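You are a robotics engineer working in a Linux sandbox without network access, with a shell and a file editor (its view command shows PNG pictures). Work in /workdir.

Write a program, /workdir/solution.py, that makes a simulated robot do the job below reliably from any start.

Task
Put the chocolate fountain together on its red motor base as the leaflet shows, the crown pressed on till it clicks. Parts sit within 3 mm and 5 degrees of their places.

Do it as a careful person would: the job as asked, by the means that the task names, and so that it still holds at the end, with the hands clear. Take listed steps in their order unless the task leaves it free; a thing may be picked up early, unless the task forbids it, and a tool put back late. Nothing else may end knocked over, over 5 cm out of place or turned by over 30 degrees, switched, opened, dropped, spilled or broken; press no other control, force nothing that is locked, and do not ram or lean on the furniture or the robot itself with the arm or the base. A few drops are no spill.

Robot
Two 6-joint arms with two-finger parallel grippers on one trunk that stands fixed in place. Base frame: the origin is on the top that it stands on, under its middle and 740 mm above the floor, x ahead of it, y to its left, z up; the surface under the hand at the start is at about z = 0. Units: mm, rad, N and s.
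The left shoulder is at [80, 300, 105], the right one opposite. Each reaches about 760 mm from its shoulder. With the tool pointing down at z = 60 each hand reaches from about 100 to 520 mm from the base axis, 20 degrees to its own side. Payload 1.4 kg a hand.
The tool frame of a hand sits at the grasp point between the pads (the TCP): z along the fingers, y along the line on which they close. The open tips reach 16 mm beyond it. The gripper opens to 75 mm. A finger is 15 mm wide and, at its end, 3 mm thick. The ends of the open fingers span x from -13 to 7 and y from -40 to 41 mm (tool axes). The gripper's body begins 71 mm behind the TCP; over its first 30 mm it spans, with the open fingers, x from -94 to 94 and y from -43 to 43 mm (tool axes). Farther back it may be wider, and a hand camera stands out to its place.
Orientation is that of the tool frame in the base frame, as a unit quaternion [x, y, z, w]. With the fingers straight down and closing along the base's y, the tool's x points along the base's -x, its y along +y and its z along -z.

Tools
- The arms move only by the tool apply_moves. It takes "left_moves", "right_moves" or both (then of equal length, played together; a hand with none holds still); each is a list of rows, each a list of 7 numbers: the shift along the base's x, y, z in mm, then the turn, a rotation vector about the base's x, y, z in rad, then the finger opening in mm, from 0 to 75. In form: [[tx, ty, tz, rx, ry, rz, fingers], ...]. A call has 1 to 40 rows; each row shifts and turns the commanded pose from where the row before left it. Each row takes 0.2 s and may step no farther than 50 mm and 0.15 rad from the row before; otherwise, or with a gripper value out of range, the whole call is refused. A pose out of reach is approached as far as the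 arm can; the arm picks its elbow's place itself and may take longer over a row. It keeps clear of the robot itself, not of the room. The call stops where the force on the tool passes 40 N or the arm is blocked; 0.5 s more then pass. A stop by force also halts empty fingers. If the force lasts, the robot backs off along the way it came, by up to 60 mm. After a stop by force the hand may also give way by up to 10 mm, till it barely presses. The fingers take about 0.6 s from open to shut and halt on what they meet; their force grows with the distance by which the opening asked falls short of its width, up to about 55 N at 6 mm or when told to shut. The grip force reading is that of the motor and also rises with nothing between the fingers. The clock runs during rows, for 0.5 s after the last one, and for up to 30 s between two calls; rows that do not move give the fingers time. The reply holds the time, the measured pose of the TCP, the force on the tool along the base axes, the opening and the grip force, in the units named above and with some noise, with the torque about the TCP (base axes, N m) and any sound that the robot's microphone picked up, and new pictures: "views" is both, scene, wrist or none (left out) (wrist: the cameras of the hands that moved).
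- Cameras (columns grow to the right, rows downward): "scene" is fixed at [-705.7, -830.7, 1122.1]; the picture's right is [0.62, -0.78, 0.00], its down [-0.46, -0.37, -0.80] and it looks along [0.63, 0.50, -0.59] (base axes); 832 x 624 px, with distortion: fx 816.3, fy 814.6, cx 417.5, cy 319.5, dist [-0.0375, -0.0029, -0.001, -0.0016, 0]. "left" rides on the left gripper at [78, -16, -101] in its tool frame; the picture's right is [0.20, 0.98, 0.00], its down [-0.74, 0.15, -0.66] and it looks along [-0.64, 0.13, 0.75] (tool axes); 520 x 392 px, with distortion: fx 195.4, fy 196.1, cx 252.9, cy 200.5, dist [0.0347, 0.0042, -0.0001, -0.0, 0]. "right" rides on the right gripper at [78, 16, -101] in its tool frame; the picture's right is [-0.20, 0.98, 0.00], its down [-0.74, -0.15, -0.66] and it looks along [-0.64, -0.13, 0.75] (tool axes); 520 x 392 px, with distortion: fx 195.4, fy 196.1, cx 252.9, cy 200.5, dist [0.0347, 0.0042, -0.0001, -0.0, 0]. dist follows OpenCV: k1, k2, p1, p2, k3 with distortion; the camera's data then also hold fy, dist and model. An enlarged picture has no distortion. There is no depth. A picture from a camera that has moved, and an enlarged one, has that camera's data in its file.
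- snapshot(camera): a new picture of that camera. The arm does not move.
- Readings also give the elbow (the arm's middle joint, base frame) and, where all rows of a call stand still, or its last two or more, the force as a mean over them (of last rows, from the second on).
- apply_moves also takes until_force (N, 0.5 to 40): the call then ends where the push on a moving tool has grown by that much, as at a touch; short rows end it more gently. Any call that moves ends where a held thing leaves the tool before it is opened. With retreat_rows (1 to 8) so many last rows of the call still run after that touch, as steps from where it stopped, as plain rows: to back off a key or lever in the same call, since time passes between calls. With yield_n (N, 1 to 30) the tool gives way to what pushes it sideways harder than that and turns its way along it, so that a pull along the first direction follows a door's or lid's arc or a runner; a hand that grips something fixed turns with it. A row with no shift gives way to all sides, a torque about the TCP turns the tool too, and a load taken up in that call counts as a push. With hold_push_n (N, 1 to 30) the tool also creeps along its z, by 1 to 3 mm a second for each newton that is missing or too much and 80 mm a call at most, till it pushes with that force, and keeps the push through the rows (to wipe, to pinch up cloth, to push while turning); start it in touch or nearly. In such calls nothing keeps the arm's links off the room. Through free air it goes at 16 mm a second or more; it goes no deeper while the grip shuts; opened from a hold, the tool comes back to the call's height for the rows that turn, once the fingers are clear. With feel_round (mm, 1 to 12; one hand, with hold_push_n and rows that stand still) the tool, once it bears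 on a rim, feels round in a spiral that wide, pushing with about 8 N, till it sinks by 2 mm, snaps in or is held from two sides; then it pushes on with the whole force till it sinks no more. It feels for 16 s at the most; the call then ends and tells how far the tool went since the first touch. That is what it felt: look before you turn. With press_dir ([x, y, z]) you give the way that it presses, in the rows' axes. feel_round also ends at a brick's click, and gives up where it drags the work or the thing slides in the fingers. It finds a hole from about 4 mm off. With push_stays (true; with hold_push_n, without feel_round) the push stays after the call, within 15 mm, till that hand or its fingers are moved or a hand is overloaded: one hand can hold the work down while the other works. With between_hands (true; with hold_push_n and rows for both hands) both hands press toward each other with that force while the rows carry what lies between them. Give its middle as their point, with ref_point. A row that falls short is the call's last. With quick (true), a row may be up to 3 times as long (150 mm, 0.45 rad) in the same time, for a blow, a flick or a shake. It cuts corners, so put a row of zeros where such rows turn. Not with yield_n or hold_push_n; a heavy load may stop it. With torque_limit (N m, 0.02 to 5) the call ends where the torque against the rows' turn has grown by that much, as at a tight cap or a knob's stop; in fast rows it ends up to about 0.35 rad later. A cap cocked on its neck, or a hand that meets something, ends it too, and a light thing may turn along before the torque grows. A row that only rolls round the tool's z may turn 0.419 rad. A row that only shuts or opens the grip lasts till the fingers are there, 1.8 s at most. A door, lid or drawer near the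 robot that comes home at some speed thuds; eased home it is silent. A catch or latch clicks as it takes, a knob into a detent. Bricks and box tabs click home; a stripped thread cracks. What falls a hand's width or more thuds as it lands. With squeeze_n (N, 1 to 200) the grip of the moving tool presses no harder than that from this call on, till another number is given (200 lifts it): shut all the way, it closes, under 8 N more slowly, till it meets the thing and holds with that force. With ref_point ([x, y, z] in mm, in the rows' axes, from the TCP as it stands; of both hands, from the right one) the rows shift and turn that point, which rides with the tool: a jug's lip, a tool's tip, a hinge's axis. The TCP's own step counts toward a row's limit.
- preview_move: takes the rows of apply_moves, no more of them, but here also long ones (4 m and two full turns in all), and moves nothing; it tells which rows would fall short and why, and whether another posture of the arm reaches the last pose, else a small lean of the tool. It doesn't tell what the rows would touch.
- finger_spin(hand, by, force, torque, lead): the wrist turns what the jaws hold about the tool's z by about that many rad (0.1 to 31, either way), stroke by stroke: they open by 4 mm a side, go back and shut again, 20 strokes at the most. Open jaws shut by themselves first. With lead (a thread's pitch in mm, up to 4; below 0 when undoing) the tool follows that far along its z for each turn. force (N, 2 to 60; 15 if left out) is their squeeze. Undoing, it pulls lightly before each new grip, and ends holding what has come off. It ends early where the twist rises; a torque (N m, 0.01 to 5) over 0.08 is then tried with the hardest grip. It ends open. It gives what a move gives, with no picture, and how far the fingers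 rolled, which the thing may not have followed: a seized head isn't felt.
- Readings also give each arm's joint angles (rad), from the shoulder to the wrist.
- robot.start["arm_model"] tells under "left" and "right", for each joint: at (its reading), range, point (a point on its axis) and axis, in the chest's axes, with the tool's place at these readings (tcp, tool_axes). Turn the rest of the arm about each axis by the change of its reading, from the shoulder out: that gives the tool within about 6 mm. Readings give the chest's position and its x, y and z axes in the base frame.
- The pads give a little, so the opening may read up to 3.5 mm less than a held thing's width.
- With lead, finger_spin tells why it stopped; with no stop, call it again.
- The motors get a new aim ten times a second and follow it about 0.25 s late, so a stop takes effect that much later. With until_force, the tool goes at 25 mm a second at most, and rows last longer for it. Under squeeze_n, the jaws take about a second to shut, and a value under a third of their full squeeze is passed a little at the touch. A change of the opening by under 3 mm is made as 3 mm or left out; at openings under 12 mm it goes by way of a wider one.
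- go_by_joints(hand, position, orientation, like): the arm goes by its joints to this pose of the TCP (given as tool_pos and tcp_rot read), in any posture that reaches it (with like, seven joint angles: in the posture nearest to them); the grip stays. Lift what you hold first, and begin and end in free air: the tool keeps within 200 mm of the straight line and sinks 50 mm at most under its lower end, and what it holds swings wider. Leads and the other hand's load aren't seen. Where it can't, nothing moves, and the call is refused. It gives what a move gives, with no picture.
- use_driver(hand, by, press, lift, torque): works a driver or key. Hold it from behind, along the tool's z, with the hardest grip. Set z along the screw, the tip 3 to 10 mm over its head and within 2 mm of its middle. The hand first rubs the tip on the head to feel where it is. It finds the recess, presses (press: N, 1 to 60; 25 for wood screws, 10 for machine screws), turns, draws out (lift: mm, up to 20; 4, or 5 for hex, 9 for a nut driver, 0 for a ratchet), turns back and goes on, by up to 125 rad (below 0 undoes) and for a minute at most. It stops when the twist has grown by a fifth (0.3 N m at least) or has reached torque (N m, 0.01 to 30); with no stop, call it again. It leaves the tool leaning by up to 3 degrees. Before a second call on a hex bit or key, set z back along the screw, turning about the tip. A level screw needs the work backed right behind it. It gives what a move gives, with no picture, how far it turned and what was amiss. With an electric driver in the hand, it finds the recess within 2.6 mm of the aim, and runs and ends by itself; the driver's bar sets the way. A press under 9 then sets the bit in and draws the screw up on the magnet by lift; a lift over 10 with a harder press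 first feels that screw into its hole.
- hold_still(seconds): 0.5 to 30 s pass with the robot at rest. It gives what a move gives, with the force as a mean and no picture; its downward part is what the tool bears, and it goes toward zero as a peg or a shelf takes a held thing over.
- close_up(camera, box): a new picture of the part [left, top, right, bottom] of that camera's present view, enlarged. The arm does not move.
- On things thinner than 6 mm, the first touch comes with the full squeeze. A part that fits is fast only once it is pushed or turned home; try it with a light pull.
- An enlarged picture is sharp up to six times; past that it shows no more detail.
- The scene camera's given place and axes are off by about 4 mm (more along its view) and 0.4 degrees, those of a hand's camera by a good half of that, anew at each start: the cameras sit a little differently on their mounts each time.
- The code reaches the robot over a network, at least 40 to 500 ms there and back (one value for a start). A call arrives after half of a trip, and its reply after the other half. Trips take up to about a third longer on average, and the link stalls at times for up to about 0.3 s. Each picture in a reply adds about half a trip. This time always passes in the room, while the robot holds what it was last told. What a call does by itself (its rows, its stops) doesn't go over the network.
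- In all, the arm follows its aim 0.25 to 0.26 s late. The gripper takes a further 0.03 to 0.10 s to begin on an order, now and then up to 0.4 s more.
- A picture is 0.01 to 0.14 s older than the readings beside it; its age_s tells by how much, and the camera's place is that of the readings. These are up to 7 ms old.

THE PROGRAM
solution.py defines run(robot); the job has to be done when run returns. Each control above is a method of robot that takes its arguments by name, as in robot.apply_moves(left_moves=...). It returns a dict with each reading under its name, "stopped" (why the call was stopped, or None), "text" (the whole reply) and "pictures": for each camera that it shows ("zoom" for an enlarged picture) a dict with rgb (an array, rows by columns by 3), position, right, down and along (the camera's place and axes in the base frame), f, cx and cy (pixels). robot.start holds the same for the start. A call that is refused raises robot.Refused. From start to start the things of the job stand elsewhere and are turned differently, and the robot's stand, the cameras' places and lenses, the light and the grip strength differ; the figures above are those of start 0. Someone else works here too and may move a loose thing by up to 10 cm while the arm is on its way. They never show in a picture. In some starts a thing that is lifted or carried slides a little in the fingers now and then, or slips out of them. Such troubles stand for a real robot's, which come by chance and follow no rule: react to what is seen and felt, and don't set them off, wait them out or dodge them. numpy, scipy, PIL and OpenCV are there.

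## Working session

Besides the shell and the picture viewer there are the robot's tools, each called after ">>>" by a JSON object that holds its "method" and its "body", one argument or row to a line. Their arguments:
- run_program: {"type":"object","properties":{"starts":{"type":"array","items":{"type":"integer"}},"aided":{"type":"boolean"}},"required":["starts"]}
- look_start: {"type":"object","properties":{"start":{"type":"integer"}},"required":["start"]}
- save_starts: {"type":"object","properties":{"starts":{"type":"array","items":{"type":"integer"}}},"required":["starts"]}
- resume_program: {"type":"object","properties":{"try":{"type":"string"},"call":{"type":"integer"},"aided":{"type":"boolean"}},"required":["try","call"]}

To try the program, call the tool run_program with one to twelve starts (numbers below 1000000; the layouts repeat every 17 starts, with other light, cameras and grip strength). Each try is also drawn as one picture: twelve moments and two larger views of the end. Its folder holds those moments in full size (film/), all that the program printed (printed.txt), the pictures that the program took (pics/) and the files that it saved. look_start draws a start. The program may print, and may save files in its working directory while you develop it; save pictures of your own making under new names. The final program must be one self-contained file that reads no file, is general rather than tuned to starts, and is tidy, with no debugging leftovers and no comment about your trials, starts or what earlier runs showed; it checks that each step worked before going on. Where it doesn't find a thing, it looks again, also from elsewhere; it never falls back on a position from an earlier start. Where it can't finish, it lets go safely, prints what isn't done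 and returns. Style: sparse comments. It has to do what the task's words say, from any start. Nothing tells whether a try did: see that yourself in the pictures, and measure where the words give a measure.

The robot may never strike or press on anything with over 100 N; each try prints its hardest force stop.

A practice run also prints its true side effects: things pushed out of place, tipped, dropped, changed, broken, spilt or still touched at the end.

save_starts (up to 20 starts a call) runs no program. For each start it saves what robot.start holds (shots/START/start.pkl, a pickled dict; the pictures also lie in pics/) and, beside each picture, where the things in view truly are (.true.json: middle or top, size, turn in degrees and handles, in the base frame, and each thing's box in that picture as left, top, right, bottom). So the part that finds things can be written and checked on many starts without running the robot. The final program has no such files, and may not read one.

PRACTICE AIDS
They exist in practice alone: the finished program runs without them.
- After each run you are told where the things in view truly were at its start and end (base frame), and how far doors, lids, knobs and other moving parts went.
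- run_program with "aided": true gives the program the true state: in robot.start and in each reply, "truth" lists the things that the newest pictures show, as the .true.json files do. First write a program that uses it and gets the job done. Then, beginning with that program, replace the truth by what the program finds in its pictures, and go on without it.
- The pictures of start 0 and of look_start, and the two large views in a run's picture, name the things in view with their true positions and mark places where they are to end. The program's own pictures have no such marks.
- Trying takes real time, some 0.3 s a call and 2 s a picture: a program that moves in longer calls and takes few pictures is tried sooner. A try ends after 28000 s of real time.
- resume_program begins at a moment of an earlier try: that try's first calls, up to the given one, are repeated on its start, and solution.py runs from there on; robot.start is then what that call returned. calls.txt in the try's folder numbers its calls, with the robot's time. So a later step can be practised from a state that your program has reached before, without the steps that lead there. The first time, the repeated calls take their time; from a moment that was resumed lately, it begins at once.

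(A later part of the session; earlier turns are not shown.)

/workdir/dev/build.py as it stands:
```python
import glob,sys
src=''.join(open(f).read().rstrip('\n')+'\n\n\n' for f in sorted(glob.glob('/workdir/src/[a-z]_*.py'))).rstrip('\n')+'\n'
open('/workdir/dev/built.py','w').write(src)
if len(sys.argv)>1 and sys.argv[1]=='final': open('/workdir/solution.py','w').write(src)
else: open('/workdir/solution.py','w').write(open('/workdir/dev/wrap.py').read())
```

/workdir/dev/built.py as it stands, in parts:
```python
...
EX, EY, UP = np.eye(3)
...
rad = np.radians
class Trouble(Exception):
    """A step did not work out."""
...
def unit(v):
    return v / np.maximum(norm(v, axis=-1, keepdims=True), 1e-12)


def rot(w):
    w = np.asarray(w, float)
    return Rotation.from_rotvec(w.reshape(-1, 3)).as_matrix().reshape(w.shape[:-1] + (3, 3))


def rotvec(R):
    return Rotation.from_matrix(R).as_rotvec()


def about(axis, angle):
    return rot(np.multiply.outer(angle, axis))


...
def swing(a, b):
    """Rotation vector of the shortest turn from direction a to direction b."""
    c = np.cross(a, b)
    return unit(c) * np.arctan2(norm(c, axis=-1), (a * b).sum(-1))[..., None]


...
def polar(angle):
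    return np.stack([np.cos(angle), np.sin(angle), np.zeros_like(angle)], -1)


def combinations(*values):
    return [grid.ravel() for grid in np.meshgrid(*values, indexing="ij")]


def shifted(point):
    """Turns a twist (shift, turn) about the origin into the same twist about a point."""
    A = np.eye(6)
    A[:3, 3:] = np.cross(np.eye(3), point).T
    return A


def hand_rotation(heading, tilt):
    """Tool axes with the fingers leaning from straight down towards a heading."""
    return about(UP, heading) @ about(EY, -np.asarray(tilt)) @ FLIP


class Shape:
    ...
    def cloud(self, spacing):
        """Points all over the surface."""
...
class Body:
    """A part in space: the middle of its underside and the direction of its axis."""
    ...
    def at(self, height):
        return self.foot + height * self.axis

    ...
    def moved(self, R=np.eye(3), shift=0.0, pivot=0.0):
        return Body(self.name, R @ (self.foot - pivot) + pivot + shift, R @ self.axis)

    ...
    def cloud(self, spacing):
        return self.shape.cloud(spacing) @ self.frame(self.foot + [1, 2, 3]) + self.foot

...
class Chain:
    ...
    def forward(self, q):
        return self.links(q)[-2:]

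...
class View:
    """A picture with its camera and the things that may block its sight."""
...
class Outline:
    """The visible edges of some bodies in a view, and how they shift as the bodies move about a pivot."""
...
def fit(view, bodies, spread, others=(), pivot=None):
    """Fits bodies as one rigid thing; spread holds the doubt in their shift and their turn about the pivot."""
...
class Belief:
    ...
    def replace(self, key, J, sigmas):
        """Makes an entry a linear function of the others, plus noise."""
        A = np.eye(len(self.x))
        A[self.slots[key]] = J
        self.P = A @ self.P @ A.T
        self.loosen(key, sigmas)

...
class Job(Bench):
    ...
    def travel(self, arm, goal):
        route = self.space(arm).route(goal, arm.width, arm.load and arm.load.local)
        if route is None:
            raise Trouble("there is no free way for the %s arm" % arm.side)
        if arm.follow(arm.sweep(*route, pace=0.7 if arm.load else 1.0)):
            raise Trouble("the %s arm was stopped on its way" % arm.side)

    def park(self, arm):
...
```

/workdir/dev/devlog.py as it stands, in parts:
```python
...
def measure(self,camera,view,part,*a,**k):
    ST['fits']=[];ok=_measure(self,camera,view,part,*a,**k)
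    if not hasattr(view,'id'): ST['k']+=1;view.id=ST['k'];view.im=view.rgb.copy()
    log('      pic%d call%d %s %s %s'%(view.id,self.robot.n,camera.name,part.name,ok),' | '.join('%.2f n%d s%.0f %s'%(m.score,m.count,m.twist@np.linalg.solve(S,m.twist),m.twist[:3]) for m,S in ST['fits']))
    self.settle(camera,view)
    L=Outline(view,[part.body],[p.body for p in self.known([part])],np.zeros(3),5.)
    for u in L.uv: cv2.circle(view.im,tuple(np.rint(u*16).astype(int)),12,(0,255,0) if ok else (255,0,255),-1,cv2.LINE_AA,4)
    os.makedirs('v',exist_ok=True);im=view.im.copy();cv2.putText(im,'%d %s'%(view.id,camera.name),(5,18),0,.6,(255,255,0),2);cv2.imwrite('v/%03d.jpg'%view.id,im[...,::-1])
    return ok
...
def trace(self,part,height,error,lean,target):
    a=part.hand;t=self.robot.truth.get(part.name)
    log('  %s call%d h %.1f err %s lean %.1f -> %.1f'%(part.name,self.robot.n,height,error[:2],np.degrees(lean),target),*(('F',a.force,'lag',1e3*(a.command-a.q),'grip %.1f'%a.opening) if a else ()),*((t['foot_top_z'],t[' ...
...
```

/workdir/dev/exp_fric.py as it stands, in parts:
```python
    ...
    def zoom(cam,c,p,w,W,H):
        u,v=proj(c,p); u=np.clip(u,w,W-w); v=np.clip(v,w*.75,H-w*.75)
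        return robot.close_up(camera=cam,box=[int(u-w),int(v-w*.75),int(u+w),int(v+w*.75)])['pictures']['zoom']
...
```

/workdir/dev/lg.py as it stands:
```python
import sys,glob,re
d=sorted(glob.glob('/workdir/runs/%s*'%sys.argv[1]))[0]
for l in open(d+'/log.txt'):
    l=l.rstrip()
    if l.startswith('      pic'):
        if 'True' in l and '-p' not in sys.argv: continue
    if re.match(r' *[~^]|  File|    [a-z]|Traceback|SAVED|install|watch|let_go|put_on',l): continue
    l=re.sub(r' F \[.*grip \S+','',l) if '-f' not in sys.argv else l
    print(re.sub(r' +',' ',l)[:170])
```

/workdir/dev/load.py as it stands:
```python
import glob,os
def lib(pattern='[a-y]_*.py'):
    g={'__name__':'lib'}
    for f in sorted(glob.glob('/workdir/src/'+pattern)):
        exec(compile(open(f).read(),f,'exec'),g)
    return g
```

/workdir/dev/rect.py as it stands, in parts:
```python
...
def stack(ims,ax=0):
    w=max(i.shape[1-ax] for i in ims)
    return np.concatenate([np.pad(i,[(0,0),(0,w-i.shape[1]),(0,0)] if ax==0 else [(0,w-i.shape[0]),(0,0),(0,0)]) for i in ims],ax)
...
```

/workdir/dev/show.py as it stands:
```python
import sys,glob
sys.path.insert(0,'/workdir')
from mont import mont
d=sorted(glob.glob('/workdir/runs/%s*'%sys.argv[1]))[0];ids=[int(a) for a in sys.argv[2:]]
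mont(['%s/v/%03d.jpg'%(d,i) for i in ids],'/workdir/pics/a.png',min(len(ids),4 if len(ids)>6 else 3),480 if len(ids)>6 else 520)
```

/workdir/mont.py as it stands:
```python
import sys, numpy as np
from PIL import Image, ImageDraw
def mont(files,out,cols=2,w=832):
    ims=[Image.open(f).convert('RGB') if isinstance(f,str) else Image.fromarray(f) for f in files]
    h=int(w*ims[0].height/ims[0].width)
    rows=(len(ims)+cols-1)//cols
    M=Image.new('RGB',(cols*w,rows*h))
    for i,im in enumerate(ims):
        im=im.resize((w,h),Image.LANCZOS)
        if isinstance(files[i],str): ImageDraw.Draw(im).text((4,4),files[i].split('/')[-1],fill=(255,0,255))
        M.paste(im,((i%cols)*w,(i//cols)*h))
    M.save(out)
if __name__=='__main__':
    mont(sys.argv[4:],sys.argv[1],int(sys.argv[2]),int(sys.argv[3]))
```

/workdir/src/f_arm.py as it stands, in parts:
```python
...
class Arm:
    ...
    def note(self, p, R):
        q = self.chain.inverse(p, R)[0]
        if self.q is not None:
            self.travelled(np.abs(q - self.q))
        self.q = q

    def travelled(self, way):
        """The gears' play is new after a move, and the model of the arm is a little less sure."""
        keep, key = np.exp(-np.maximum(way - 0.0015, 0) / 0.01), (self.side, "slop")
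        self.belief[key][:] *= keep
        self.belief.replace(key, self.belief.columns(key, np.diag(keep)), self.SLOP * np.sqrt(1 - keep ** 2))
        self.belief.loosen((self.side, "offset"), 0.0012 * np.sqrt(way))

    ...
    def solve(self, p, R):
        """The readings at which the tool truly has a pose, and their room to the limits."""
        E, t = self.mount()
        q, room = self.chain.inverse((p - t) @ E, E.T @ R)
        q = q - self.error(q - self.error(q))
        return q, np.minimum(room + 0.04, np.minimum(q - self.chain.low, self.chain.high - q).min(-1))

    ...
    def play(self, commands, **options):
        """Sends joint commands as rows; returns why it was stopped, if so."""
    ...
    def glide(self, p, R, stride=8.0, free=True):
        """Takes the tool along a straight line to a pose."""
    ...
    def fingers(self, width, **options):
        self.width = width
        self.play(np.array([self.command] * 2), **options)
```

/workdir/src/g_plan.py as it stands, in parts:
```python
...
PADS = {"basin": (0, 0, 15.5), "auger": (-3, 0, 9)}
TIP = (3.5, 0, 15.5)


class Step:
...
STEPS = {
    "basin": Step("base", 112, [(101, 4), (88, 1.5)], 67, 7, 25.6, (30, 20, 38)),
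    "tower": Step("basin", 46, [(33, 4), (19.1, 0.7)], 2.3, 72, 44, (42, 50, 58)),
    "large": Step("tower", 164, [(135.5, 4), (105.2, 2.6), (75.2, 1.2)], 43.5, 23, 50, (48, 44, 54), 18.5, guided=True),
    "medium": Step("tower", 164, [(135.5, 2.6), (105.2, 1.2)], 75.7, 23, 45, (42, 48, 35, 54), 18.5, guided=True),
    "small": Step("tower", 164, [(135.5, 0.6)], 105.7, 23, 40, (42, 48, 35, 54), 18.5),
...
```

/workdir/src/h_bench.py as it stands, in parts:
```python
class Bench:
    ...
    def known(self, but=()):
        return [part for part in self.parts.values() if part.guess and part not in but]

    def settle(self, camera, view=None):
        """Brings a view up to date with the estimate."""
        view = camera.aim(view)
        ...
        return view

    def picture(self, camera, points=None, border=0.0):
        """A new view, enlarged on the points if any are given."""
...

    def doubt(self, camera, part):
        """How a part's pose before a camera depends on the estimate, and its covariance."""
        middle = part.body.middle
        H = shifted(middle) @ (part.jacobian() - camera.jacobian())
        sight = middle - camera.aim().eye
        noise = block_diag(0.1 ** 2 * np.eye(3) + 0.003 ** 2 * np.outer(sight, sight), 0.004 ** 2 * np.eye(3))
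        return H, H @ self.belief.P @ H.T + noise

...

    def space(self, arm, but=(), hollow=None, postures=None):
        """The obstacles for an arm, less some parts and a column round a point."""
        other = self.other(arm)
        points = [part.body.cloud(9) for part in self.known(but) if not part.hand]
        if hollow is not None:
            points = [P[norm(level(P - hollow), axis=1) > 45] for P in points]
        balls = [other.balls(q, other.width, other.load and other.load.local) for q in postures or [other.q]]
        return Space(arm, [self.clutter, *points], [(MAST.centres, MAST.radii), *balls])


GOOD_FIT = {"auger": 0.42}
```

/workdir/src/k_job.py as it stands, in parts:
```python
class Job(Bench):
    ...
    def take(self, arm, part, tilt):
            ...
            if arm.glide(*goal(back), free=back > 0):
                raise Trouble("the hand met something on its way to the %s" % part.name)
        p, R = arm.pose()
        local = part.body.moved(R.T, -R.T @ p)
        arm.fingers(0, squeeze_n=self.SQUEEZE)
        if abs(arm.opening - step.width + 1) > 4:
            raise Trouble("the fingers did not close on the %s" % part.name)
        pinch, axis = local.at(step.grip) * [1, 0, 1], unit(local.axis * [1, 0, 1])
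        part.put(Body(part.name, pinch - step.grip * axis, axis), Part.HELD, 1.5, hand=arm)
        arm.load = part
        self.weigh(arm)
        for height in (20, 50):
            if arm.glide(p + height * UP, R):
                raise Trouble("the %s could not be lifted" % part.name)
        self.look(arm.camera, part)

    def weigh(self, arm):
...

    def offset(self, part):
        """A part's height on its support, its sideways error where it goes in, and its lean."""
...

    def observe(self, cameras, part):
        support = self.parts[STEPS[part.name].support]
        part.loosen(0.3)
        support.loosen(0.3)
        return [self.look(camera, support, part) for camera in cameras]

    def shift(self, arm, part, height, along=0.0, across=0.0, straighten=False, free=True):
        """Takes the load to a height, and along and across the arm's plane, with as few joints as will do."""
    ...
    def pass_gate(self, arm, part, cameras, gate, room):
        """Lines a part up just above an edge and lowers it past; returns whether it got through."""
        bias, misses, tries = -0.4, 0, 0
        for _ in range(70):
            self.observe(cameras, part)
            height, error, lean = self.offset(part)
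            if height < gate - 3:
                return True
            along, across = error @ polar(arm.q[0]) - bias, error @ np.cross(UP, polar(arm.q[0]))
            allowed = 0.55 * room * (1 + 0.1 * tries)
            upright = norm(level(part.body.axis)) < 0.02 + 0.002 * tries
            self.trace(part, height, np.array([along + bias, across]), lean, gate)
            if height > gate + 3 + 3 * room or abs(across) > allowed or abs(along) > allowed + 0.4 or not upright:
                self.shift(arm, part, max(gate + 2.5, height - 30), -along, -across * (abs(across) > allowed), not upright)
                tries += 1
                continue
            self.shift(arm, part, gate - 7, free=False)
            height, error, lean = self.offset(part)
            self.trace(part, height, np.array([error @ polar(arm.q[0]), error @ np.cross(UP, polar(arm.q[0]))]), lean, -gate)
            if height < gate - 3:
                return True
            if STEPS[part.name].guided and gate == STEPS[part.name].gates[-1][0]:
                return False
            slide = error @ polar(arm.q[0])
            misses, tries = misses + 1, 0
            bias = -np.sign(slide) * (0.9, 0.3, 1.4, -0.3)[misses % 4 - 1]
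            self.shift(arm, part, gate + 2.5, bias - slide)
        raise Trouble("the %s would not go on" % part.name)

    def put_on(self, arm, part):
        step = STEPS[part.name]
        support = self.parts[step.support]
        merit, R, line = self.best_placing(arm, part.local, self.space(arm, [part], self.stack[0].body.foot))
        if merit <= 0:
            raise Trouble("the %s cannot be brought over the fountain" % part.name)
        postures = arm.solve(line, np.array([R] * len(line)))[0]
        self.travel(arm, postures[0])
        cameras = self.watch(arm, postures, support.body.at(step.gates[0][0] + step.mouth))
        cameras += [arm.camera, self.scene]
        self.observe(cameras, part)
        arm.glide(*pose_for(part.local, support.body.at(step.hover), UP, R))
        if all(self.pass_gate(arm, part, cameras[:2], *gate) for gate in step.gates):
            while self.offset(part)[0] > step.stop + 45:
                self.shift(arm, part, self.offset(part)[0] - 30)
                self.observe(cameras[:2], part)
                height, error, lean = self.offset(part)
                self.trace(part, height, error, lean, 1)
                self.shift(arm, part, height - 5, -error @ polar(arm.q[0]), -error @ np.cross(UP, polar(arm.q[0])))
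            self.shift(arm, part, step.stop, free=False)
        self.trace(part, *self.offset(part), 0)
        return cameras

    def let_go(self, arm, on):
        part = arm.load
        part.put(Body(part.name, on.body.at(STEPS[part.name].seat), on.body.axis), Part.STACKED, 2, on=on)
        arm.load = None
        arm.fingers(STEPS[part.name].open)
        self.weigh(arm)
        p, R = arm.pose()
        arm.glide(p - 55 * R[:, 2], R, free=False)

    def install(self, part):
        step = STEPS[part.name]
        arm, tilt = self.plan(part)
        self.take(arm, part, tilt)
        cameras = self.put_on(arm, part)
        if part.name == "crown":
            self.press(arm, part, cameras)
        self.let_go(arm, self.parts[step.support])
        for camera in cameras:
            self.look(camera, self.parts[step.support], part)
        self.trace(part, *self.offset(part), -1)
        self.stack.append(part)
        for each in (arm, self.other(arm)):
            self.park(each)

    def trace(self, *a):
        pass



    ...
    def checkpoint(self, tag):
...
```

```bash
cd /workdir; cat > src/e_belief.py <<'EOF'
class Belief:
    """One Gaussian estimate of the arms' and cameras' errors and of the parts' poses."""

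    def __init__(self):
        self.x, self.P, self.slots = np.zeros(0), np.zeros((0, 0)), {}

    def add(self, key, sigmas):
        self.slots[key] = slice(len(self.x), len(self.x) + len(sigmas))
        self.x, self.P = np.r_[self.x, np.zeros(len(sigmas))], block_diag(self.P, np.diag(np.square(sigmas)))

    def __getitem__(self, key):
        return self.x[self.slots[key]]

    def columns(self, key, block):
        J = np.zeros((len(block), len(self.x)))
        J[:, self.slots[key]] = block
        return J

    def loosen(self, key, sigmas):
        self.P[self.slots[key], self.slots[key]] += np.diag(np.square(sigmas))

    def forget(self, key, keep, sigmas):
        """Keeps only a share of what is known of an entry; the rest is zero give or take sigmas."""
        scale = np.ones(len(self.x))
        scale[self.slots[key]] = keep
        self.x, self.P = scale * self.x, scale[:, None] * self.P * scale
        self.loosen(key, sigmas * np.sqrt(1 - np.square(keep)))

    def absorb(self, H, S, match):
        """Takes in a fit that was made with the prior S on the twist H x."""
        gain = self.P @ H.T @ np.linalg.inv(S)
        self.x = self.x + gain @ match.twist
        self.P = self.P - gain @ (S - np.linalg.inv(match.info + np.linalg.inv(S))) @ gain.T
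        self.P = (self.P + self.P.T) / 2


class Rider:
    """Something with an uncertain pose that stands on the table or rides on a hand or a part."""

    def __init__(self, belief, name, sigmas, pivot, on=None):
        self.belief, self.name, self.pivot, self.on = belief, name, pivot, on
        belief.add(name, sigmas)

    def carrier(self):
        return self.on.pose() if self.on else (np.zeros(3), np.eye(3))

    def correction(self):
        error = self.belief[self.name]
        E = rot(error[3:])
        return E, self.pivot + error[:3] - E @ self.pivot

    def jacobian(self):
        p, R = self.carrier()
        pivot = p + R @ (self.pivot + self.belief[self.name][:3])
        J = self.belief.columns(self.name, shifted(-pivot) @ block_diag(R, R))
        return J + self.on.jacobian() if self.on else J


class Part(Rider):
    """A part of the fountain; its freedom says how it can move where it is."""
    STANDING = np.array([1, 1, 0, 0, 0, 0])
    LYING = np.array([1, 1, 0, 0, 0, 0.012])
    SEATED = np.array([0.35, 0.35, 0.4, 0.002, 0.002, 0])
    ASKEW = np.array([1, 1, 1, 0.02, 0.02, 0.02])
    HELD = np.array([1, 0.5, 1, 0.01, 0.025, 0.01])

    def __init__(self, belief, name):
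        super().__init__(belief, name, np.zeros(6), np.zeros(3))
        self.guess, self.freedom = None, np.zeros(6)

    def put(self, body, freedom, doubt, on=None):
        """Starts a new estimate; the body is given in the axes of what it rides on."""
        self.belief.forget(self.name, 0, doubt * freedom + ([0.2] * 3 + [0.001] * 3))
        self.guess, self.freedom, self.on = body, freedom, on
        self.pivot = np.zeros(3) if freedom is self.HELD else body.foot

    def loosen(self, doubt):
        self.belief.loosen(self.name, doubt * self.freedom)

    def rock(self):
        """A seated part may have shifted within its play."""
        if self.freedom is self.SEATED:
            self.belief.forget(self.name, np.array([0.85, 0.85, 1, 0, 0, 0]), self.SEATED)

    @property
    def local(self):
        return self.guess.moved(*self.correction())

    @property
    def body(self):
        p, R = self.carrier()
        return self.local.moved(R, p)

    def pose(self):
        body = self.body
        return body.foot, rot(swing(UP, body.axis))


class Camera(Rider):
    def __init__(self, belief, name, picture, hand=None):
        self.lens = View(picture)
        p, R = hand.chain.forward(hand.q) if hand else (np.zeros(3), np.eye(3))
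        self.axes = rot(rotvec(self.lens.axes.T)).T @ R
        sigmas = [1.6] * 3 + [0.004] * 3 if hand else [4] * 3 + [0.006] * 3
        super().__init__(belief, name, sigmas, (self.lens.eye - p) @ R, hand)

    def aim(self, view=None):
        """Gives a view the camera's present pose."""
        view = view or self.lens
        (p, R), (E, t) = self.carrier(), self.correction()
        view.eye, view.axes = R @ (E @ self.pivot + t) + p, self.axes @ (R @ E).T
        return view

    def read(self, picture):
        """The view in a picture; its camera data are also the finest reading of the arm."""
        view = View(picture)
        if self.on:
            R = rot(rotvec(view.axes.T @ self.axes))
            self.on.note(view.eye - R @ self.pivot, R)
        return self.aim(view)
EOF
python - <<'EOF'
s=open('/workdir/src/f_arm.py').read()
old=s[s.index("        keep, key = np.exp"):s.index('        self.belief.loosen((self.side, "offset"), 0.0012')]
s=s.replace(old,'''        self.belief.forget((self.side, "slop"), np.exp(-np.maximum(way - 0.0015, 0) / 0.01), self.SLOP)
''')
open('/workdir/src/f_arm.py','w').write(s)

s=open('/workdir/src/h_bench.py').read()
old=s[s.index("    def doubt(self"):s.index("    def space(self")]
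new='''    def doubt(self, camera, part, play=0.1):
        """How a part's pose before a camera depends on the estimate, and its covariance."""
        middle = part.body.middle
        H = shifted(middle) @ (part.jacobian() - camera.jacobian())
        sight = middle - camera.aim().eye
        noise = block_diag(play ** 2 * np.eye(3) + 0.003 ** 2 * np.outer(sight, sight), 0.004 ** 2 * np.eye(3))
        return H, H @ self.belief.P @ H.T + noise

    def spread(self, camera, part):
        return np.sqrt(np.diag(self.doubt(camera, part)[1])[:3].max())

    def measure(self, camera, view, part, doubts=(0, 2.5, 7), along=()):
        """Fits a part, and others along with it, allowing for ever larger moves; returns None where it is hidden."""
        self.settle(camera, view)
        group = [part, *(p for p in along if p is not part)]
        others, before = [p.body for p in self.known(group)], self.belief.P
        good = GOOD_FIT.get(part.name, 0.5)
        best = None
        for doubt in doubts:
            self.belief.P = before.copy()
            part.loosen(doubt)
            H, S = self.doubt(camera, part, 0.5 if group[1:] else 0.1)
            match = fit(view, [p.body for p in group], S, others)
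            if match.count < 30:
                break
            strain = match.twist @ np.linalg.solve(S, match.twist)
            merit = match.score - 0.004 * strain - 0.01 * doubt
            if best is None or merit > best[0]:
                best = merit, match, H, S, self.belief.P
            if match.score > good + 0.1 and strain < 16:
                break
        self.belief.P = before
        if best is None:
            return None
        _, match, H, S, P = best
        if match.score < good:
            return False
        self.belief.P = P
        self.belief.absorb(H, S, match)
        return True

    def look(self, camera, *parts, doubts=(0, 2.5, 7)):
        """Takes a picture of some parts and measures each; the fountain is first found as a whole."""
        stacked = [part for part in parts if part in self.stack]
        unsure = stacked and self.stack[1:] and self.spread(camera, stacked[0]) > 1.2
        points = np.vstack([part.body.cloud(25) for part in (*parts, *(self.stack if unsure else ()))])
        view = self.picture(camera, points, 3 + 3 * max(self.spread(camera, part) for part in parts))
        if view is None:
            return [None] * len(parts)
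        if unsure:
            self.measure(camera, view, self.stack[0], along=self.stack)
        return [self.measure(camera, view, part, (0,) if part in self.stack[1:] else doubts) for part in parts]

'''
s=s.replace(old,new).replace("if not part.hand]","if part.on not in self.arms]")
open('/workdir/src/h_bench.py','w').write(s)

s=open('/workdir/src/k_job.py').read()
s=s.replace("Part.HELD, 1.5, hand=arm)","Part.HELD, 1.5, arm)")
s=s.replace("        support.loosen(0.3)\n","        support.rock()\n")
old=s[s.index("    def let_go("):s.index("    def install(")]
new='''    def find_pin(self, arm, part):
        """Dabs the auger about inside the tower until its socket sinks over the drive pin."""
        start = part.body.foot
        for i in range(60):
            if self.offset(part)[0] < PIN - 4:
                return
            move = start + 0.55 * np.sqrt(i % 30) * polar(2.4 * i) - part.body.foot
            self.shift(arm, part, PIN + 3, *self.split(arm, move))
            self.shift(arm, part, PIN - 7, free=False)
            self.trace(part, *self.offset(part), i)
        raise Trouble("the auger would not go on its pin")

    def split(self, arm, v):
        """A level vector's shares along and across an arm's plane."""
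        return (v @ about(UP, arm.q[0]))[:2]

    def withdraw(self, arm):
        """Takes the open hand back from what it held, by the roomiest short way."""
        p, R = arm.pose()
        ways = np.array([unit(up * UP - back * R[:, 2]) for back, up in ((1, 0), (1, 0.5), (1, 1.5), (0, 1))])
        line = p + ways[:, None] * np.array([[25], [55]])
        q, room = arm.solve(line, np.broadcast_to(R, line.shape + (3,)))
        gap = self.space(arm).gap(q, arm.width)
        merit = np.minimum(gap, 20).sum(1) + 500 * np.minimum(room.min(1) - 0.04, 0)
        arm.glide(line[merit.argmax(), -1], R, free=False)

    def let_go(self, arm, on):
        part = arm.load
        part.put(Body(part.name, STEPS[part.name].seat * UP), Part.SEATED, 1.5, on)
        arm.load = None
        arm.fingers(STEPS[part.name].open)
        self.weigh(arm)
        self.withdraw(arm)

'''
s=s.replace(old,new)
s=s.replace("self.shift(arm, part, height - 5, -error @ polar(arm.q[0]), -error @ np.cross(UP, polar(arm.q[0])))","self.shift(arm, part, height - 5, *self.split(arm, -error))")
s=s.replace('''            self.shift(arm, part, step.stop, free=False)
''','''            if part.name == "auger":
                self.checkpoint("pin")
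                self.shift(arm, part, PIN - 7, free=False)
                self.find_pin(arm, part)
            self.shift(arm, part, step.stop, free=False)
''')
s=s.replace("along, across = error @ polar(arm.q[0]) - bias, error @ np.cross(UP, polar(arm.q[0]))","along, across = self.split(arm, error) - [bias, 0]")
s=s.replace("np.array([error @ polar(arm.q[0]), error @ np.cross(UP, polar(arm.q[0]))])","self.split(arm, error)").replace("slide = error @ polar(arm.q[0])","slide = self.split(arm, error)[0]")
open('/workdir/src/k_job.py','w').write(s)
s=open('/workdir/src/g_plan.py').read()
s=s.replace('TIP = (3.5, 0, 15.5)\n','TIP = (3.5, 0, 15.5)\nPIN = 31.7\n')
open('/workdir/src/g_plan.py','w').write(s)
s=open('/workdir/dev/devlog.py').read()
s=s.replace("a=part.hand;","a=part.on if part.on in self.arms else None;")
s=s.replace("camera.name,part.name,ok)","camera.name,part.name+'*'*bool(k.get('along')),ok)")
open('/workdir/dev/devlog.py','w').write(s)
EOF
echo '{"wrap":["install","take","put_on","let_go","watch"]}' > dev/cfg.json; python dev/build.py
```

```text
(no output)
```

>>> {"method": "run_program", "body": {
  "starts": [5,7],
  "aided": true
}}

```text
start 5: the program ran to its end; ended at 509 s after 391 calls; force stops 0; side effects: cf crown is still touched; picture: runs/027_start5/film.png
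truly, at the start (base frame, mm): fountain motor base middle [297.0, 206.0, 51.0], turned -19.0 degrees; fountain basin middle [306.0, 479.0, 19.0], turned -27.0 degrees; fountain tower middle [422.0, 65.0, 77.0], turned 73.0 degrees; large fountain tier middle [234.0, 14.0, 17.0], turned 58.0 degrees; medium fountain tier middle [200.0, -166.0, 17.0], turned 164.0 degrees; small fountain tier middle [487.0, -64.0, 17.0], turned -21.0 degrees; fountain auger middle [464.0, 394.0, 11.0], turned -11.0 degrees; fountain crown middle [477.0, 146.0, 10.0], turned 0.0 degrees; black filter foam middle [425.0, -285.0, 45.0], turned -90.0 degrees; blue filter foam middle [425.0, -375.0, 45.0], turned -90.0 degrees; filter grid middle [285.0, -311.0, 50.0], turned -90.0 degrees; filter grid middle [285.0, -266.0, 50.0], turned -90.0 degrees; filter impeller middle [285.0, -359.0, 27.0], turned -90.0 degrees; drip stand middle [285.0, -315.0, 13.0], turned -90.0 degrees; carbon cartridge middle [425.0, -460.0, 45.0], turned -90.0 degrees; chocolate fountain leaflet middle [633.0, 261.0, 133.0], turned -90.0 degrees
truly, at the end (base frame, mm): fountain motor base middle [297.0, 206.0, 51.0], turned -19.0 degrees; fountain basin middle [298.0, 206.0, 85.0], turned -88.0 degrees; fountain tower middle [297.0, 207.0, 146.0], turned 83.0 degrees; large fountain tier middle [297.0, 207.0, 130.0], turned 84.0 degrees; medium fountain tier middle [297.0, 206.0, 162.0], turned -145.0 degrees; small fountain tier middle [298.0, 207.0, 192.0], turned 0.0 degrees; fountain auger middle [296.0, 206.0, 168.0], turned -22.0 degrees; fountain crown middle [298.0, 206.0, 226.0], turned 61.0 degrees; chocolate fountain leaflet middle [633.0, 261.0, 133.0], turned -90.0 degrees; filter grid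 middle [285.0, -266.0, 50.0], turned -90.0 degrees
FAILED Trouble('no press yet')

start 7: the program ran to its end; ended at 423 s after 405 calls; force stops 0; side effects: cf auger is still touched; picture: runs/027_start7/film.png
truly, at the start (base frame, mm): fountain motor base middle [320.0, -100.0, 51.0], turned -92.0 degrees; fountain basin middle [220.0, 108.0, 19.0], turned 25.0 degrees; fountain tower middle [302.0, -410.0, 77.0], turned -2.0 degrees; large fountain tier middle [377.0, -266.0, 17.0], turned 7.0 degrees; medium fountain tier middle [216.0, -299.0, 17.0], turned -5.0 degrees; small fountain tier middle [561.0, -336.0, 17.0], turned -58.0 degrees; fountain auger middle [455.0, 131.0, 11.0], turned 1.0 degrees; fountain crown middle [467.0, -135.0, 10.0], turned 13.0 degrees; black filter foam middle [425.0, -585.0, 45.0], turned -90.0 degrees; chocolate fountain leaflet middle [618.0, -23.0, 133.0], turned -87.0 degrees; drip stand middle [285.0, -615.0, 13.0], turned -90.0 degrees; blue filter foam middle [425.0, -675.0, 45.0], turned -90.0 degrees
truly, at the end (base frame, mm): fountain motor base middle [320.0, -99.0, 51.0], turned -92.0 degrees; fountain basin middle [319.0, -97.0, 92.0], turned -4.0 degrees; fountain tower middle [309.0, -80.0, 154.0], turned 66.0 degrees; large fountain tier middle [312.0, -84.0, 138.0], turned -3.0 degrees; medium fountain tier middle [307.0, -76.0, 169.0], turned 20.0 degrees; small fountain tier middle [303.0, -68.0, 198.0], turned -16.0 degrees; fountain auger middle [306.0, -74.0, 176.0], turned -47.0 degrees; fountain crown middle [467.0, -135.0, 10.0], turned 13.0 degrees; chocolate fountain leaflet middle [618.0, -23.0, 133.0], turned -87.0 degrees
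FAILED Trouble('the hand cannot go that way')
```

```bash
cd /workdir; sed -i "s/        if 'True' in l and '-p' not in sys.argv: continue/        if ('True' in l or 'None' in l) and '-p' not in sys.argv: continue/" dev/lg.py; cat >> dev/lg.py <<'EOF'
EOF
python dev/lg.py 027_start5 | awk '{k=$1; if(k=="auger"||k=="crown"||k=="take"||k~/pic/) print; else c[k]++} END{for(k in c) print k,c[k]}'; grep SAVED runs/027_start5/log.txt | tail -3
```

```text
 pic3 call5 scene tower False 0.45 n689 s1 [-1.57 -3.33 2.49] | 0.44 n689 s1 [-1.47 -3.26 2.41] | 0.45 n689 s1 [-1.44 -3.24 2.39]
take left basin 0.52 call 10 t16
take right tower 0.87 call 48 t74
 pic54 call98 left tower False 0.46 n320 s5 [-0.3 2.1 0.13] | 0.46 n326 s4 [-0.57 2.41 0.09] | 0.46 n329 s1 [-0.96 2.86 0.03]
take left large 0.84 call 102 t159
take left medium 0.73 call 154 t237
take left small 0.73 call 205 t308
 pic125 call234 right tower False 0.48 n95 s1 [ 0.25 0.33 -0.34]
 pic127 call237 right tower False 0.49 n94 s1 [ 0.14 0.2 -0.25]
take left auger 1.4 call 259 t380
 auger call287 h 168.8 err [-0.48 1.46] lean 0.4 -> 154.0 [237.0, 397.0] 0
 pic153 call289 right tower False 0.47 n76 s0 [-0.11 -0.09 -0.07]
 auger call290 h 155.2 err [-2.48 -1.63] lean 0.1 -> 154.0 [224.0, 384.0] 1
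 auger call293 h 154.8 err [-0.58 1.05] lean 0.1 -> 154.0 [225.0, 385.0] 0
 auger call294 h 146.3 err [-0.75 0.68] lean 0.3 -> -154.0 [214.0, 375.0] 1
 auger call297 h 117.0 err [ 0.16 -0.66] lean 0.3 -> 1.0 [185.0, 346.0] 1
 pic159 call300 right tower False 0.50 n115 s0 [-0.23 -0.46 0.2 ]
 pic160 call301 left tower False 0.48 n335 s12 [ 2.03 -0.51 1.94]
 auger call301 h 83.5 err [-1.22 -0.32] lean 0.6 -> 1.0 [152.0, 312.0] 0
 pic161 call304 right tower False 0.46 n133 s1 [-0.33 -0.65 0.38]
 auger call305 h 47.1 err [-1.5 -0.78] lean 0.4 -> 1.0 [117.0, 277.0] 0
 auger call308 h 22.9 err [-1.32 0.16] lean 0.7 -> 0.0 [92.0, 252.0] 0
 auger call313 h 18.5 err [-0.73 -0.7 ] lean 0.1 -> -1.0 [88.0, 248.0] 0
take left crown 0.73 call 315 t481
 pic171 call330 right tower False 0.47 n117 s0 [ 0.01 -0.11 0.27]
 pic174 call334 right tower False 0.45 n129 s2 [ 0.43 -0.1 0.02]
 crown call335 h 189.5 err [-0.18 -1.37] lean 0.2 -> 169.4 [258.0, 279.0] 0
 pic176 call337 right tower False 0.47 n140 s2 [ 0.59 -0.01 -0.13]
 crown call338 h 173.4 err [-1.34 -1.21] lean 0.8 -> 169.4 [242.0, 263.0] 1
 pic178 call340 right tower False 0.49 n142 s2 [ 0.54 0. -0.11]
 crown call341 h 171.8 err [-0.43 -0.33] lean 0.8 -> 169.4 [241.0, 261.0] 1
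 crown call342 h 163.0 err [-0.97 -0.76] lean 0.9 -> -169.4 [231.0, 252.0] 1
 pic180 call343 right tower False 0.48 n148 s1 [ 0.47 0.12 -0.19]
 crown call344 h 162.8 err [-1.46 -0.67] lean 0.6 -> 154.0 [231.0, 252.0] 1
 pic182 call346 right tower False 0.48 n103 s1 [ 0.35 -0.16 -0.13]
 pic183 call347 left tower False 0.48 n77 s2 [ 0.61 0.52 -0.69]
 crown call347 h 157.3 err [-0.93 0.72] lean 1.0 -> 154.0 [227.0, 247.0] 1
 crown call350 h 156.4 err [-0.29 -0.02] lean 1.2 -> 154.0 [225.0, 246.0] 1
 crown call351 h 155.0 err [0.28 0.22] lean 3.0 -> -154.0 [223.0, 245.0] 2
 crown call354 h 157.0 err [-2.18 -0.51] lean 2.2 -> 154.0 [225.0, 247.0] 2
 crown call357 h 156.4 err [0.17 0.31] lean 0.4 -> 154.0 [225.0, 245.0] 0
 crown call360 h 156.3 err [-0.71 -0.34] lean 0.4 -> 154.0 [225.0, 245.0] 0
 crown call361 h 154.5 err [ 1.61 -0.51] lean 1.8 -> -154.0 [223.0, 244.0] 1
 crown call364 h 156.3 err [-0.26 -1.49] lean 1.5 -> 154.0 [224.0, 245.0] 1
 crown call367 h 155.8 err [ 1.19 -0.64] lean 0.2 -> 154.0 [224.0, 245.0] 0
 crown call370 h 158.4 err [-0.24 -0.45] lean 0.5 -> 154.0 [227.0, 247.0] 0
 pic198 call372 right tower False 0.49 n113 s0 [-0.01 -0.07 0.1 ]
 crown call373 h 159.2 err [ 0.84 -0.33] lean 1.0 -> 154.0 [228.0, 249.0] 1
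 crown call376 h 156.9 err [-0.04 -0.52] lean 1.2 -> 154.0 [226.0, 246.0] 1
 crown call379 h 157.1 err [-0.7 -0.25] lean 1.2 -> 154.0 [226.0, 247.0] 1
 crown call380 h 154.8 err [ 0.95 -0.52] lean 3.1 -> -154.0 [223.0, 245.0] 3
 crown call383 h 156.0 err [-1.79 -0.37] lean 2.9 -> 154.0 [224.0, 246.0] 3
 crown call386 h 156.2 err [-0.56 -0.64] lean 0.1 -> 154.0 [225.0, 245.0] 1
 crown call389 h 156.4 err [-1.03 -0.27] lean 0.2 -> 154.0 [225.0, 246.0] 1
 crown call390 h 148.0 err [-1.17 0.02] lean 0.4 -> -154.0 [217.0, 237.0] 0
 crown call391 h 146.7 err [0.1 1.01] lean 1.3 -> 0.0 [215.0, 236.0] 1
 1
built.Trouble: 1
small 10
basin 8
large 14
medium 10
tower 14
SAVED pin call 306
SAVED crown call 315
SAVED press call 391
```

```bash
cd /workdir; python dev/lg.py 027_start7 | awk '{k=$1; if(k=="auger"&&n++<26||k=="crown"||k=="take"||(k~/pic/&&m++<14)) print; else c[k~/pic/?"pic":k]++} END{for(k in c) print k,c[k]}' | cut -c1-130; grep SAVED runs/027_start7/log.txt | tail -3
```

```text
take right basin 0.52 call 10 t16
take right tower 0.73 call 50 t76
take right large 0.84 call 110 t147
take left medium 0.84 call 154 t212
take right small 0.73 call 202 t281
take left auger 1.57 call 286 t380
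 auger call313 h 164.8 err [-1.29 2.18] lean 0.2 -> 154.0 [233.0, 393.0] 1
 auger call316 h 154.3 err [-3.38 -1.61] lean 0.4 -> 154.0 [223.0, 383.0] 1
 auger call319 h 154.0 err [-1.99 0.87] lean 0.6 -> 154.0 [223.0, 383.0] 1
 auger call322 h 154.0 err [-0.93 0.12] lean 0.6 -> 154.0 [223.0, 384.0] 1
 auger call323 h 154.3 err [ 0.52 -0.89] lean 0.5 -> -154.0 [223.0, 383.0] 1
 auger call326 h 154.3 err [-1.67 -0.32] lean 0.3 -> 154.0 [223.0, 383.0] 1
 auger call327 h 154.3 err [-0.06 -0.4 ] lean 1.5 -> -154.0 [223.0, 384.0] 2
 auger call330 h 153.8 err [-0.48 0.51] lean 1.4 -> 154.0 [224.0, 384.0] 2
 auger call333 h 159.8 err [1.85 1.75] lean 0.9 -> 154.0 [228.0, 389.0] 1
 auger call336 h 159.3 err [1.13 0.29] lean 1.1 -> 154.0 [227.0, 388.0] 1
 auger call337 h 154.4 err [ 2.09 -0.1 ] lean 2.2 -> -154.0 [223.0, 384.0] 2
 auger call340 h 155.9 err [-1.73 1.66] lean 2.2 -> 154.0 [224.0, 385.0] 2
 auger call343 h 156.7 err [-2.17 -0.71] lean 0.3 -> 154.0 [226.0, 386.0] 1
 auger call344 h 154.2 err [-0.08 -0.99] lean 1.2 -> -154.0 [223.0, 383.0] 1
 auger call347 h 156.0 err [-1.32 0.47] lean 1.1 -> 154.0 [224.0, 385.0] 1
 auger call348 h 154.7 err [0.78 0.69] lean 2.1 -> -154.0 [223.0, 384.0] 2
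 auger call351 h 154.3 err [-0.76 2.69] lean 1.9 -> 154.0 [223.0, 384.0] 2
 auger call354 h 159.8 err [-0.93 0.15] lean 0.4 -> 154.0 [228.0, 389.0] 1
 auger call355 h 154.3 err [2.17 0.45] lean 1.6 -> -154.0 [223.0, 383.0] 2
 auger call358 h 154.0 err [-1.04 1.57] lean 1.5 -> 154.0 [223.0, 384.0] 2
 auger call361 h 158.0 err [ 0.69 -0.51] lean 0.7 -> 154.0 [226.0, 387.0] 1
 auger call362 h 145.0 err [-1.22 -0.14] lean 0.1 -> -154.0 [213.0, 374.0] 1
 auger call365 h 114.2 err [-1.12 2.16] lean 0.3 -> 1.0 [184.0, 344.0] 1
 auger call369 h 76.8 err [0.93 0.03] lean 0.9 -> 1.0 [147.0, 307.0] 1
 auger call373 h 39.5 err [-0.84 -0.52] lean 1.0 -> 1.0 [109.0, 270.0] 1
 auger call377 h 31.6 err [ 1.66 -1.47] lean 1.2 -> 0.0 [101.0, 261.0] 1
 1
built.Trouble: 1
small 23
basin 8
auger 14
large 11
medium 9
tower 16
SAVED small call 202
SAVED auger call 286
SAVED pin call 374
```

```bash
cd /workdir; python dev/lg.py 027_start7 | grep '^ auger' | tail -14 | cut -c1-90; grep -n "pic1[4-9] \|pic1[45][0-9] " runs/027_start7/log.txt | cut -c1-60 | head -9; grep -B0 -A6 "take left auger" runs/027_start7/log.txt | cut -c1-60
```

```text
 auger call379 h 32.1 err [ 0.49 -0.9 ] lean 1.7 -> 1.0 [101.0, 261.0] 1
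 auger call381 h 32.3 err [0.16 0.28] lean 2.4 -> 2.0 [101.0, 261.0] 1
 auger call383 h 32.4 err [-0.61 3.55] lean 3.4 -> 3.0 [101.0, 262.0] 2
 auger call385 h 32.6 err [-3.42 3.61] lean 4.7 -> 4.0 [101.0, 262.0] 3
 auger call387 h 33.0 err [-3.65 4.44] lean 5.9 -> 5.0 [101.0, 262.0] 4
 auger call389 h 33.2 err [-6.32 7.97] lean 7.5 -> 6.0 [100.0, 262.0] 5
 auger call391 h 29.6 err [-9.42 9. ] lean 8.3 -> 7.0 [96.0, 258.0] 6
 auger call393 h 33.1 err [-8.64 12.78] lean 10.5 -> 8.0 [99.0, 260.0] 8
 auger call395 h 33.2 err [-13.31 15.43] lean 12.1 -> 9.0 [98.0, 260.0] 10
 auger call397 h 34.4 err [-12.73 17.35] lean 13.6 -> 10.0 [98.0, 260.0] 11
 auger call399 h 34.9 err [-14.39 21.44] lean 15.5 -> 11.0 [98.0, 260.0] 12
 auger call401 h 36.1 err [-17.69 23.27] lean 17.7 -> 12.0 [97.0, 259.0] 14
 auger call403 h 36.9 err [-18.03 27.22] lean 20.1 -> 13.0 [97.0, 258.0] 16
 auger call405 h 39.1 err [-19.6 31.76] lean 23.1 -> 14.0 [96.0, 256.0] 19
17:      pic14 call24 right basin True 0.74 n1086 s1 [0.75 0
20:      pic15 call27 left base True 0.68 n180 s5 [-17.73 -2
21:      pic15 call27 left basin True 0.65 n145 s2 [-4.67 -1
22:      pic16 call28 right base True 0.67 n112 s4 [-1.19 -1
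23:      pic16 call28 right basin True 0.74 n1087 s2 [0.37 0
24:      pic17 call29 scene base True 0.77 n86 s2 [ 1.63 -1.
25:      pic17 call29 scene basin True 0.76 n656 s13 [0.51 0
26:      pic18 call31 left base True 0.73 n312 s11 [-0.99 -0
27:      pic18 call31 left basin True 0.67 n398 s3 [ 0.89 -0
take left auger 1.57 call 286 t380
      pic158 call288 left auger True 0.56 n229 s13 [3.8 5.5 
      pic159 call290 left auger True 0.49 n255 s5 [0.92 2.97
      pic160 call292 left auger True 0.57 n277 s3 [-1.01  0.
      pic161 call294 left auger True 0.60 n289 s2 [-0.19  0.
      pic162 call296 left auger True 0.60 n287 s1 [-0.51  0.
      pic163 call298 left auger True 0.61 n285 s1 [-0.51 -0.
```

```bash
cd /workdir; cat > dev/crop.py <<'EOF'
from util import *
import glob
d=sorted(glob.glob('/workdir/runs/%s*'%sys.argv[1]))[0]
fs=sorted(glob.glob(d+'/pics/*zoom.png'));print(len(fs))
mont([fs[int(i)-1] for i in sys.argv[2:]],'/workdir/pics/a.png',3,520)
EOF
python dev/show.py 027_start7 14 15 16
```

```text
(no output)
```

View /workdir/pics/a.png

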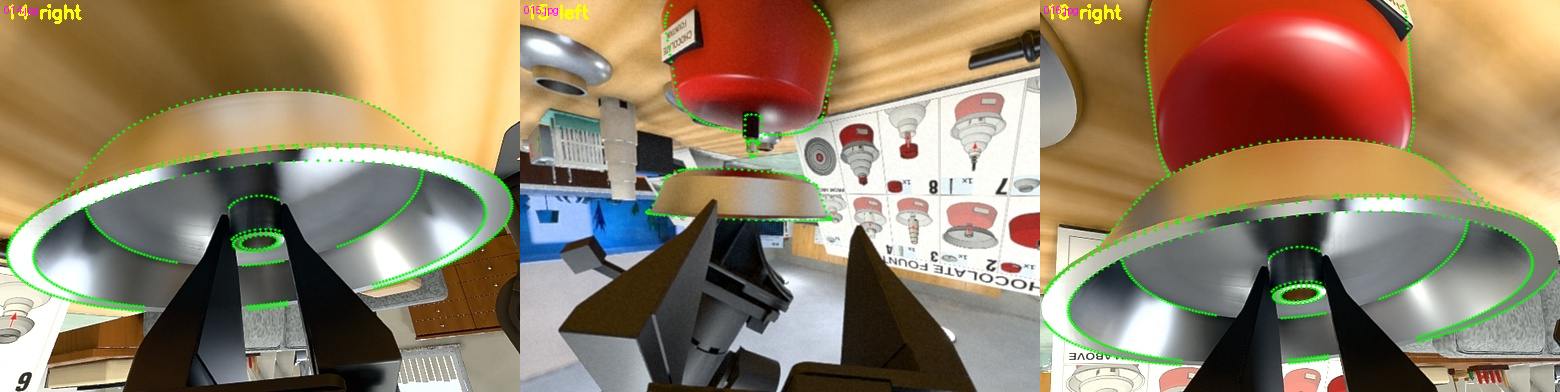

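```bash
cd /workdir; cat > dev/exp_close.py <<'EOF'
from built import *
import pickle
def view_from(job,target,heads,dips,dist,size):
    best=None
    for arm in job.arms:
        h,dip=combinations(rad(heads),rad(dips))
        eyes=target-dist*(polar(h)*np.cos(dip)[:,None]-np.outer(np.sin(dip),UP));R=hand_rotation(h,rad(68)-dip);P=eyes-R@arm.camera.pivot
        m=job.space(arm).merit(P[:,None],R[:,None],75);i=m.argmax()
        if best is None or m[i]>best[0]: best=(m[i],arm,P[i],R[i])
    m,arm,P,R=best;print(round(m,2),arm.side)
    if m<=0: return
    job.travel(arm,arm.solve(P,R)[0]);return arm
def main(job):
    out=[]
    b=job.parts['base'];a=job.parts['auger'];t=job.parts['tower'];c=job.parts['crown']
    for part,h,heads,dips,dist in ((b,97,np.arange(0,360,15),[50,60],175),(b,97,np.arange(0,360,15),[15],185),(a,0,[-90,-100,-80],[20,25,30],200),(t,154,np.arange(0,360,15),[45,55],175)):
        arm=view_from(job,part.body.at(h),heads,dips,dist,10)
        if not arm: continue
        job.look(arm.camera,part)
        v=job.picture(arm.camera,part.body.at(h)[None],10)
        L=Outline(v,[part.body],[],np.zeros(3),8.);im=(255*(v.rgb/255.)**.55).astype(np.uint8).copy()
        for u in L.uv: cv2.circle(im,tuple(np.rint(u*16).astype(int)),12,(0,255,0),-1,cv2.LINE_AA,4)
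        out.append(im);print(v.scale(part.body.at(h)))
        job.park(arm)
    out=[o[:,60:460] for o in out]
    cv2.imwrite('/workdir/pics/a.png',np.hstack(out)[...,::-1])
EOF
echo '{"exp":"exp_close"}' > dev/cfg.json
```

```text
(no output)
```

>>> {"method": "run_program", "body": {
  "starts": [7],
  "aided": true
}}

```text
start 7: the program ran to its end; ended at 53 s after 26 calls; force stops 0; side effects: none; picture: runs/028_start7/film.png
truly, at the start (base frame, mm): fountain motor base middle [320.0, -100.0, 51.0], turned -92.0 degrees; fountain basin middle [220.0, 108.0, 19.0], turned 25.0 degrees; fountain tower middle [302.0, -410.0, 77.0], turned -2.0 degrees; large fountain tier middle [377.0, -266.0, 17.0], turned 7.0 degrees; medium fountain tier middle [216.0, -299.0, 17.0], turned -5.0 degrees; small fountain tier middle [561.0, -336.0, 17.0], turned -58.0 degrees; fountain auger middle [455.0, 131.0, 11.0], turned 1.0 degrees; fountain crown middle [467.0, -135.0, 10.0], turned 13.0 degrees; black filter foam middle [425.0, -585.0, 45.0], turned -90.0 degrees; chocolate fountain leaflet middle [618.0, -23.0, 133.0], turned -87.0 degrees; drip stand middle [285.0, -615.0, 13.0], turned -90.0 degrees; blue filter foam middle [425.0, -675.0, 45.0], turned -90.0 degrees
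truly, at the end (base frame, mm): fountain motor base middle [320.0, -100.0, 51.0], turned -92.0 degrees; fountain basin middle [220.0, 108.0, 19.0], turned 25.0 degrees; fountain tower middle [302.0, -410.0, 77.0], turned -2.0 degrees; large fountain tier middle [377.0, -266.0, 17.0], turned 7.0 degrees; medium fountain tier middle [216.0, -299.0, 17.0], turned -5.0 degrees; small fountain tier middle [561.0, -336.0, 17.0], turned -58.0 degrees; fountain auger middle [455.0, 131.0, 11.0], turned 1.0 degrees; fountain crown middle [467.0, -135.0, 10.0], turned 13.0 degrees; filter grid middle [285.0, -566.0, 50.0], turned -90.0 degrees; filter grid middle [285.0, -611.0, 50.0], turned -90.0 degrees; drip stand middle [285.0, -615.0, 13.0], turned -90.0 degrees; black filter foam middle [425.0, -585.0, 45.0], turned -90.0 degrees; filter impeller middle [285.0, -659.0, 27.0], turned -90.0 degrees; blue filter foam middle [425.0, -675.0, 45.0], turned -90.0 degrees; carbon cartridge middle [425.0, -760.0, 45.0], turned -90.0 degrees
0.99 right
7.102451115246975
0.97 left
6.519389050831527
0.74 left
6.5320235130547815
0.81 right
7.130490130963918
```

View /workdir/pics/a.png

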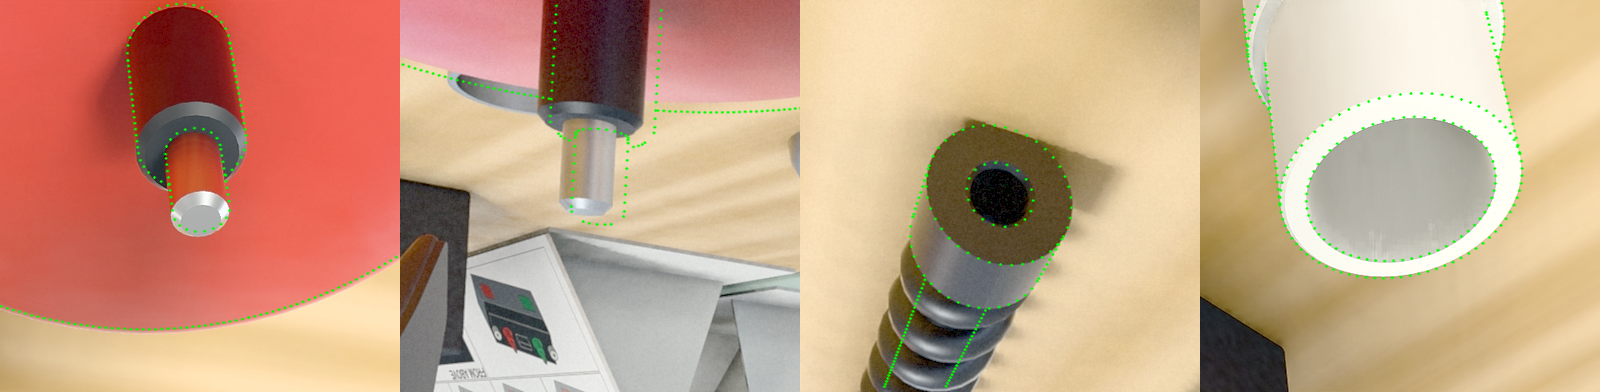

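```bash
cd /workdir; grep "call32[1-2] \|call34[23] \|call36[01] " runs/027_start7/log.txt | grep pic | cut -c1-75; python dev/show.py 027_start7 $(grep "call32[1-2] \|call34[23] \|call36[01] " runs/027_start7/log.txt | grep pic | sed 's/ *pic\([0-9]*\).*/\1/' | uniq)
```

```text
      pic175 call321 right tower True 0.51 n83 s0 [-0.15 -0.    0.18]
      pic175 call321 right auger True 0.52 n171 s0 [ 0.29  0.21 -0.49] | 0.
      pic176 call322 left base* None 0.00 n0 s0 [0. 0. 0.]
      pic176 call322 left tower None 0.00 n0 s0 [0. 0. 0.]
      pic176 call322 left auger True 0.59 n148 s0 [-0.09  0.1  -0.03]
      pic187 call342 right tower True 0.56 n83 s0 [-0.    0.04  0.04]
      pic187 call342 right auger True 0.58 n160 s2 [1.14 1.18 0.67]
      pic188 call343 left base* None 0.00 n0 s0 [0. 0. 0.]
      pic188 call343 left tower None 0.00 n0 s0 [0. 0. 0.]
      pic188 call343 left auger True 0.58 n149 s0 [-0.11 -0.   -0.03]
      pic197 call360 right tower True 0.62 n84 s0 [ 0.06  0.07 -0.  ]
      pic197 call360 right auger True 0.59 n160 s1 [0.9  0.71 0.95]
      pic198 call361 left base* None 0.00 n0 s0 [0. 0. 0.]
      pic198 call361 left tower None 0.00 n0 s0 [0. 0. 0.]
      pic198 call361 left auger True 0.58 n152 s0 [-0.05 -0.01 -0.02]
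```

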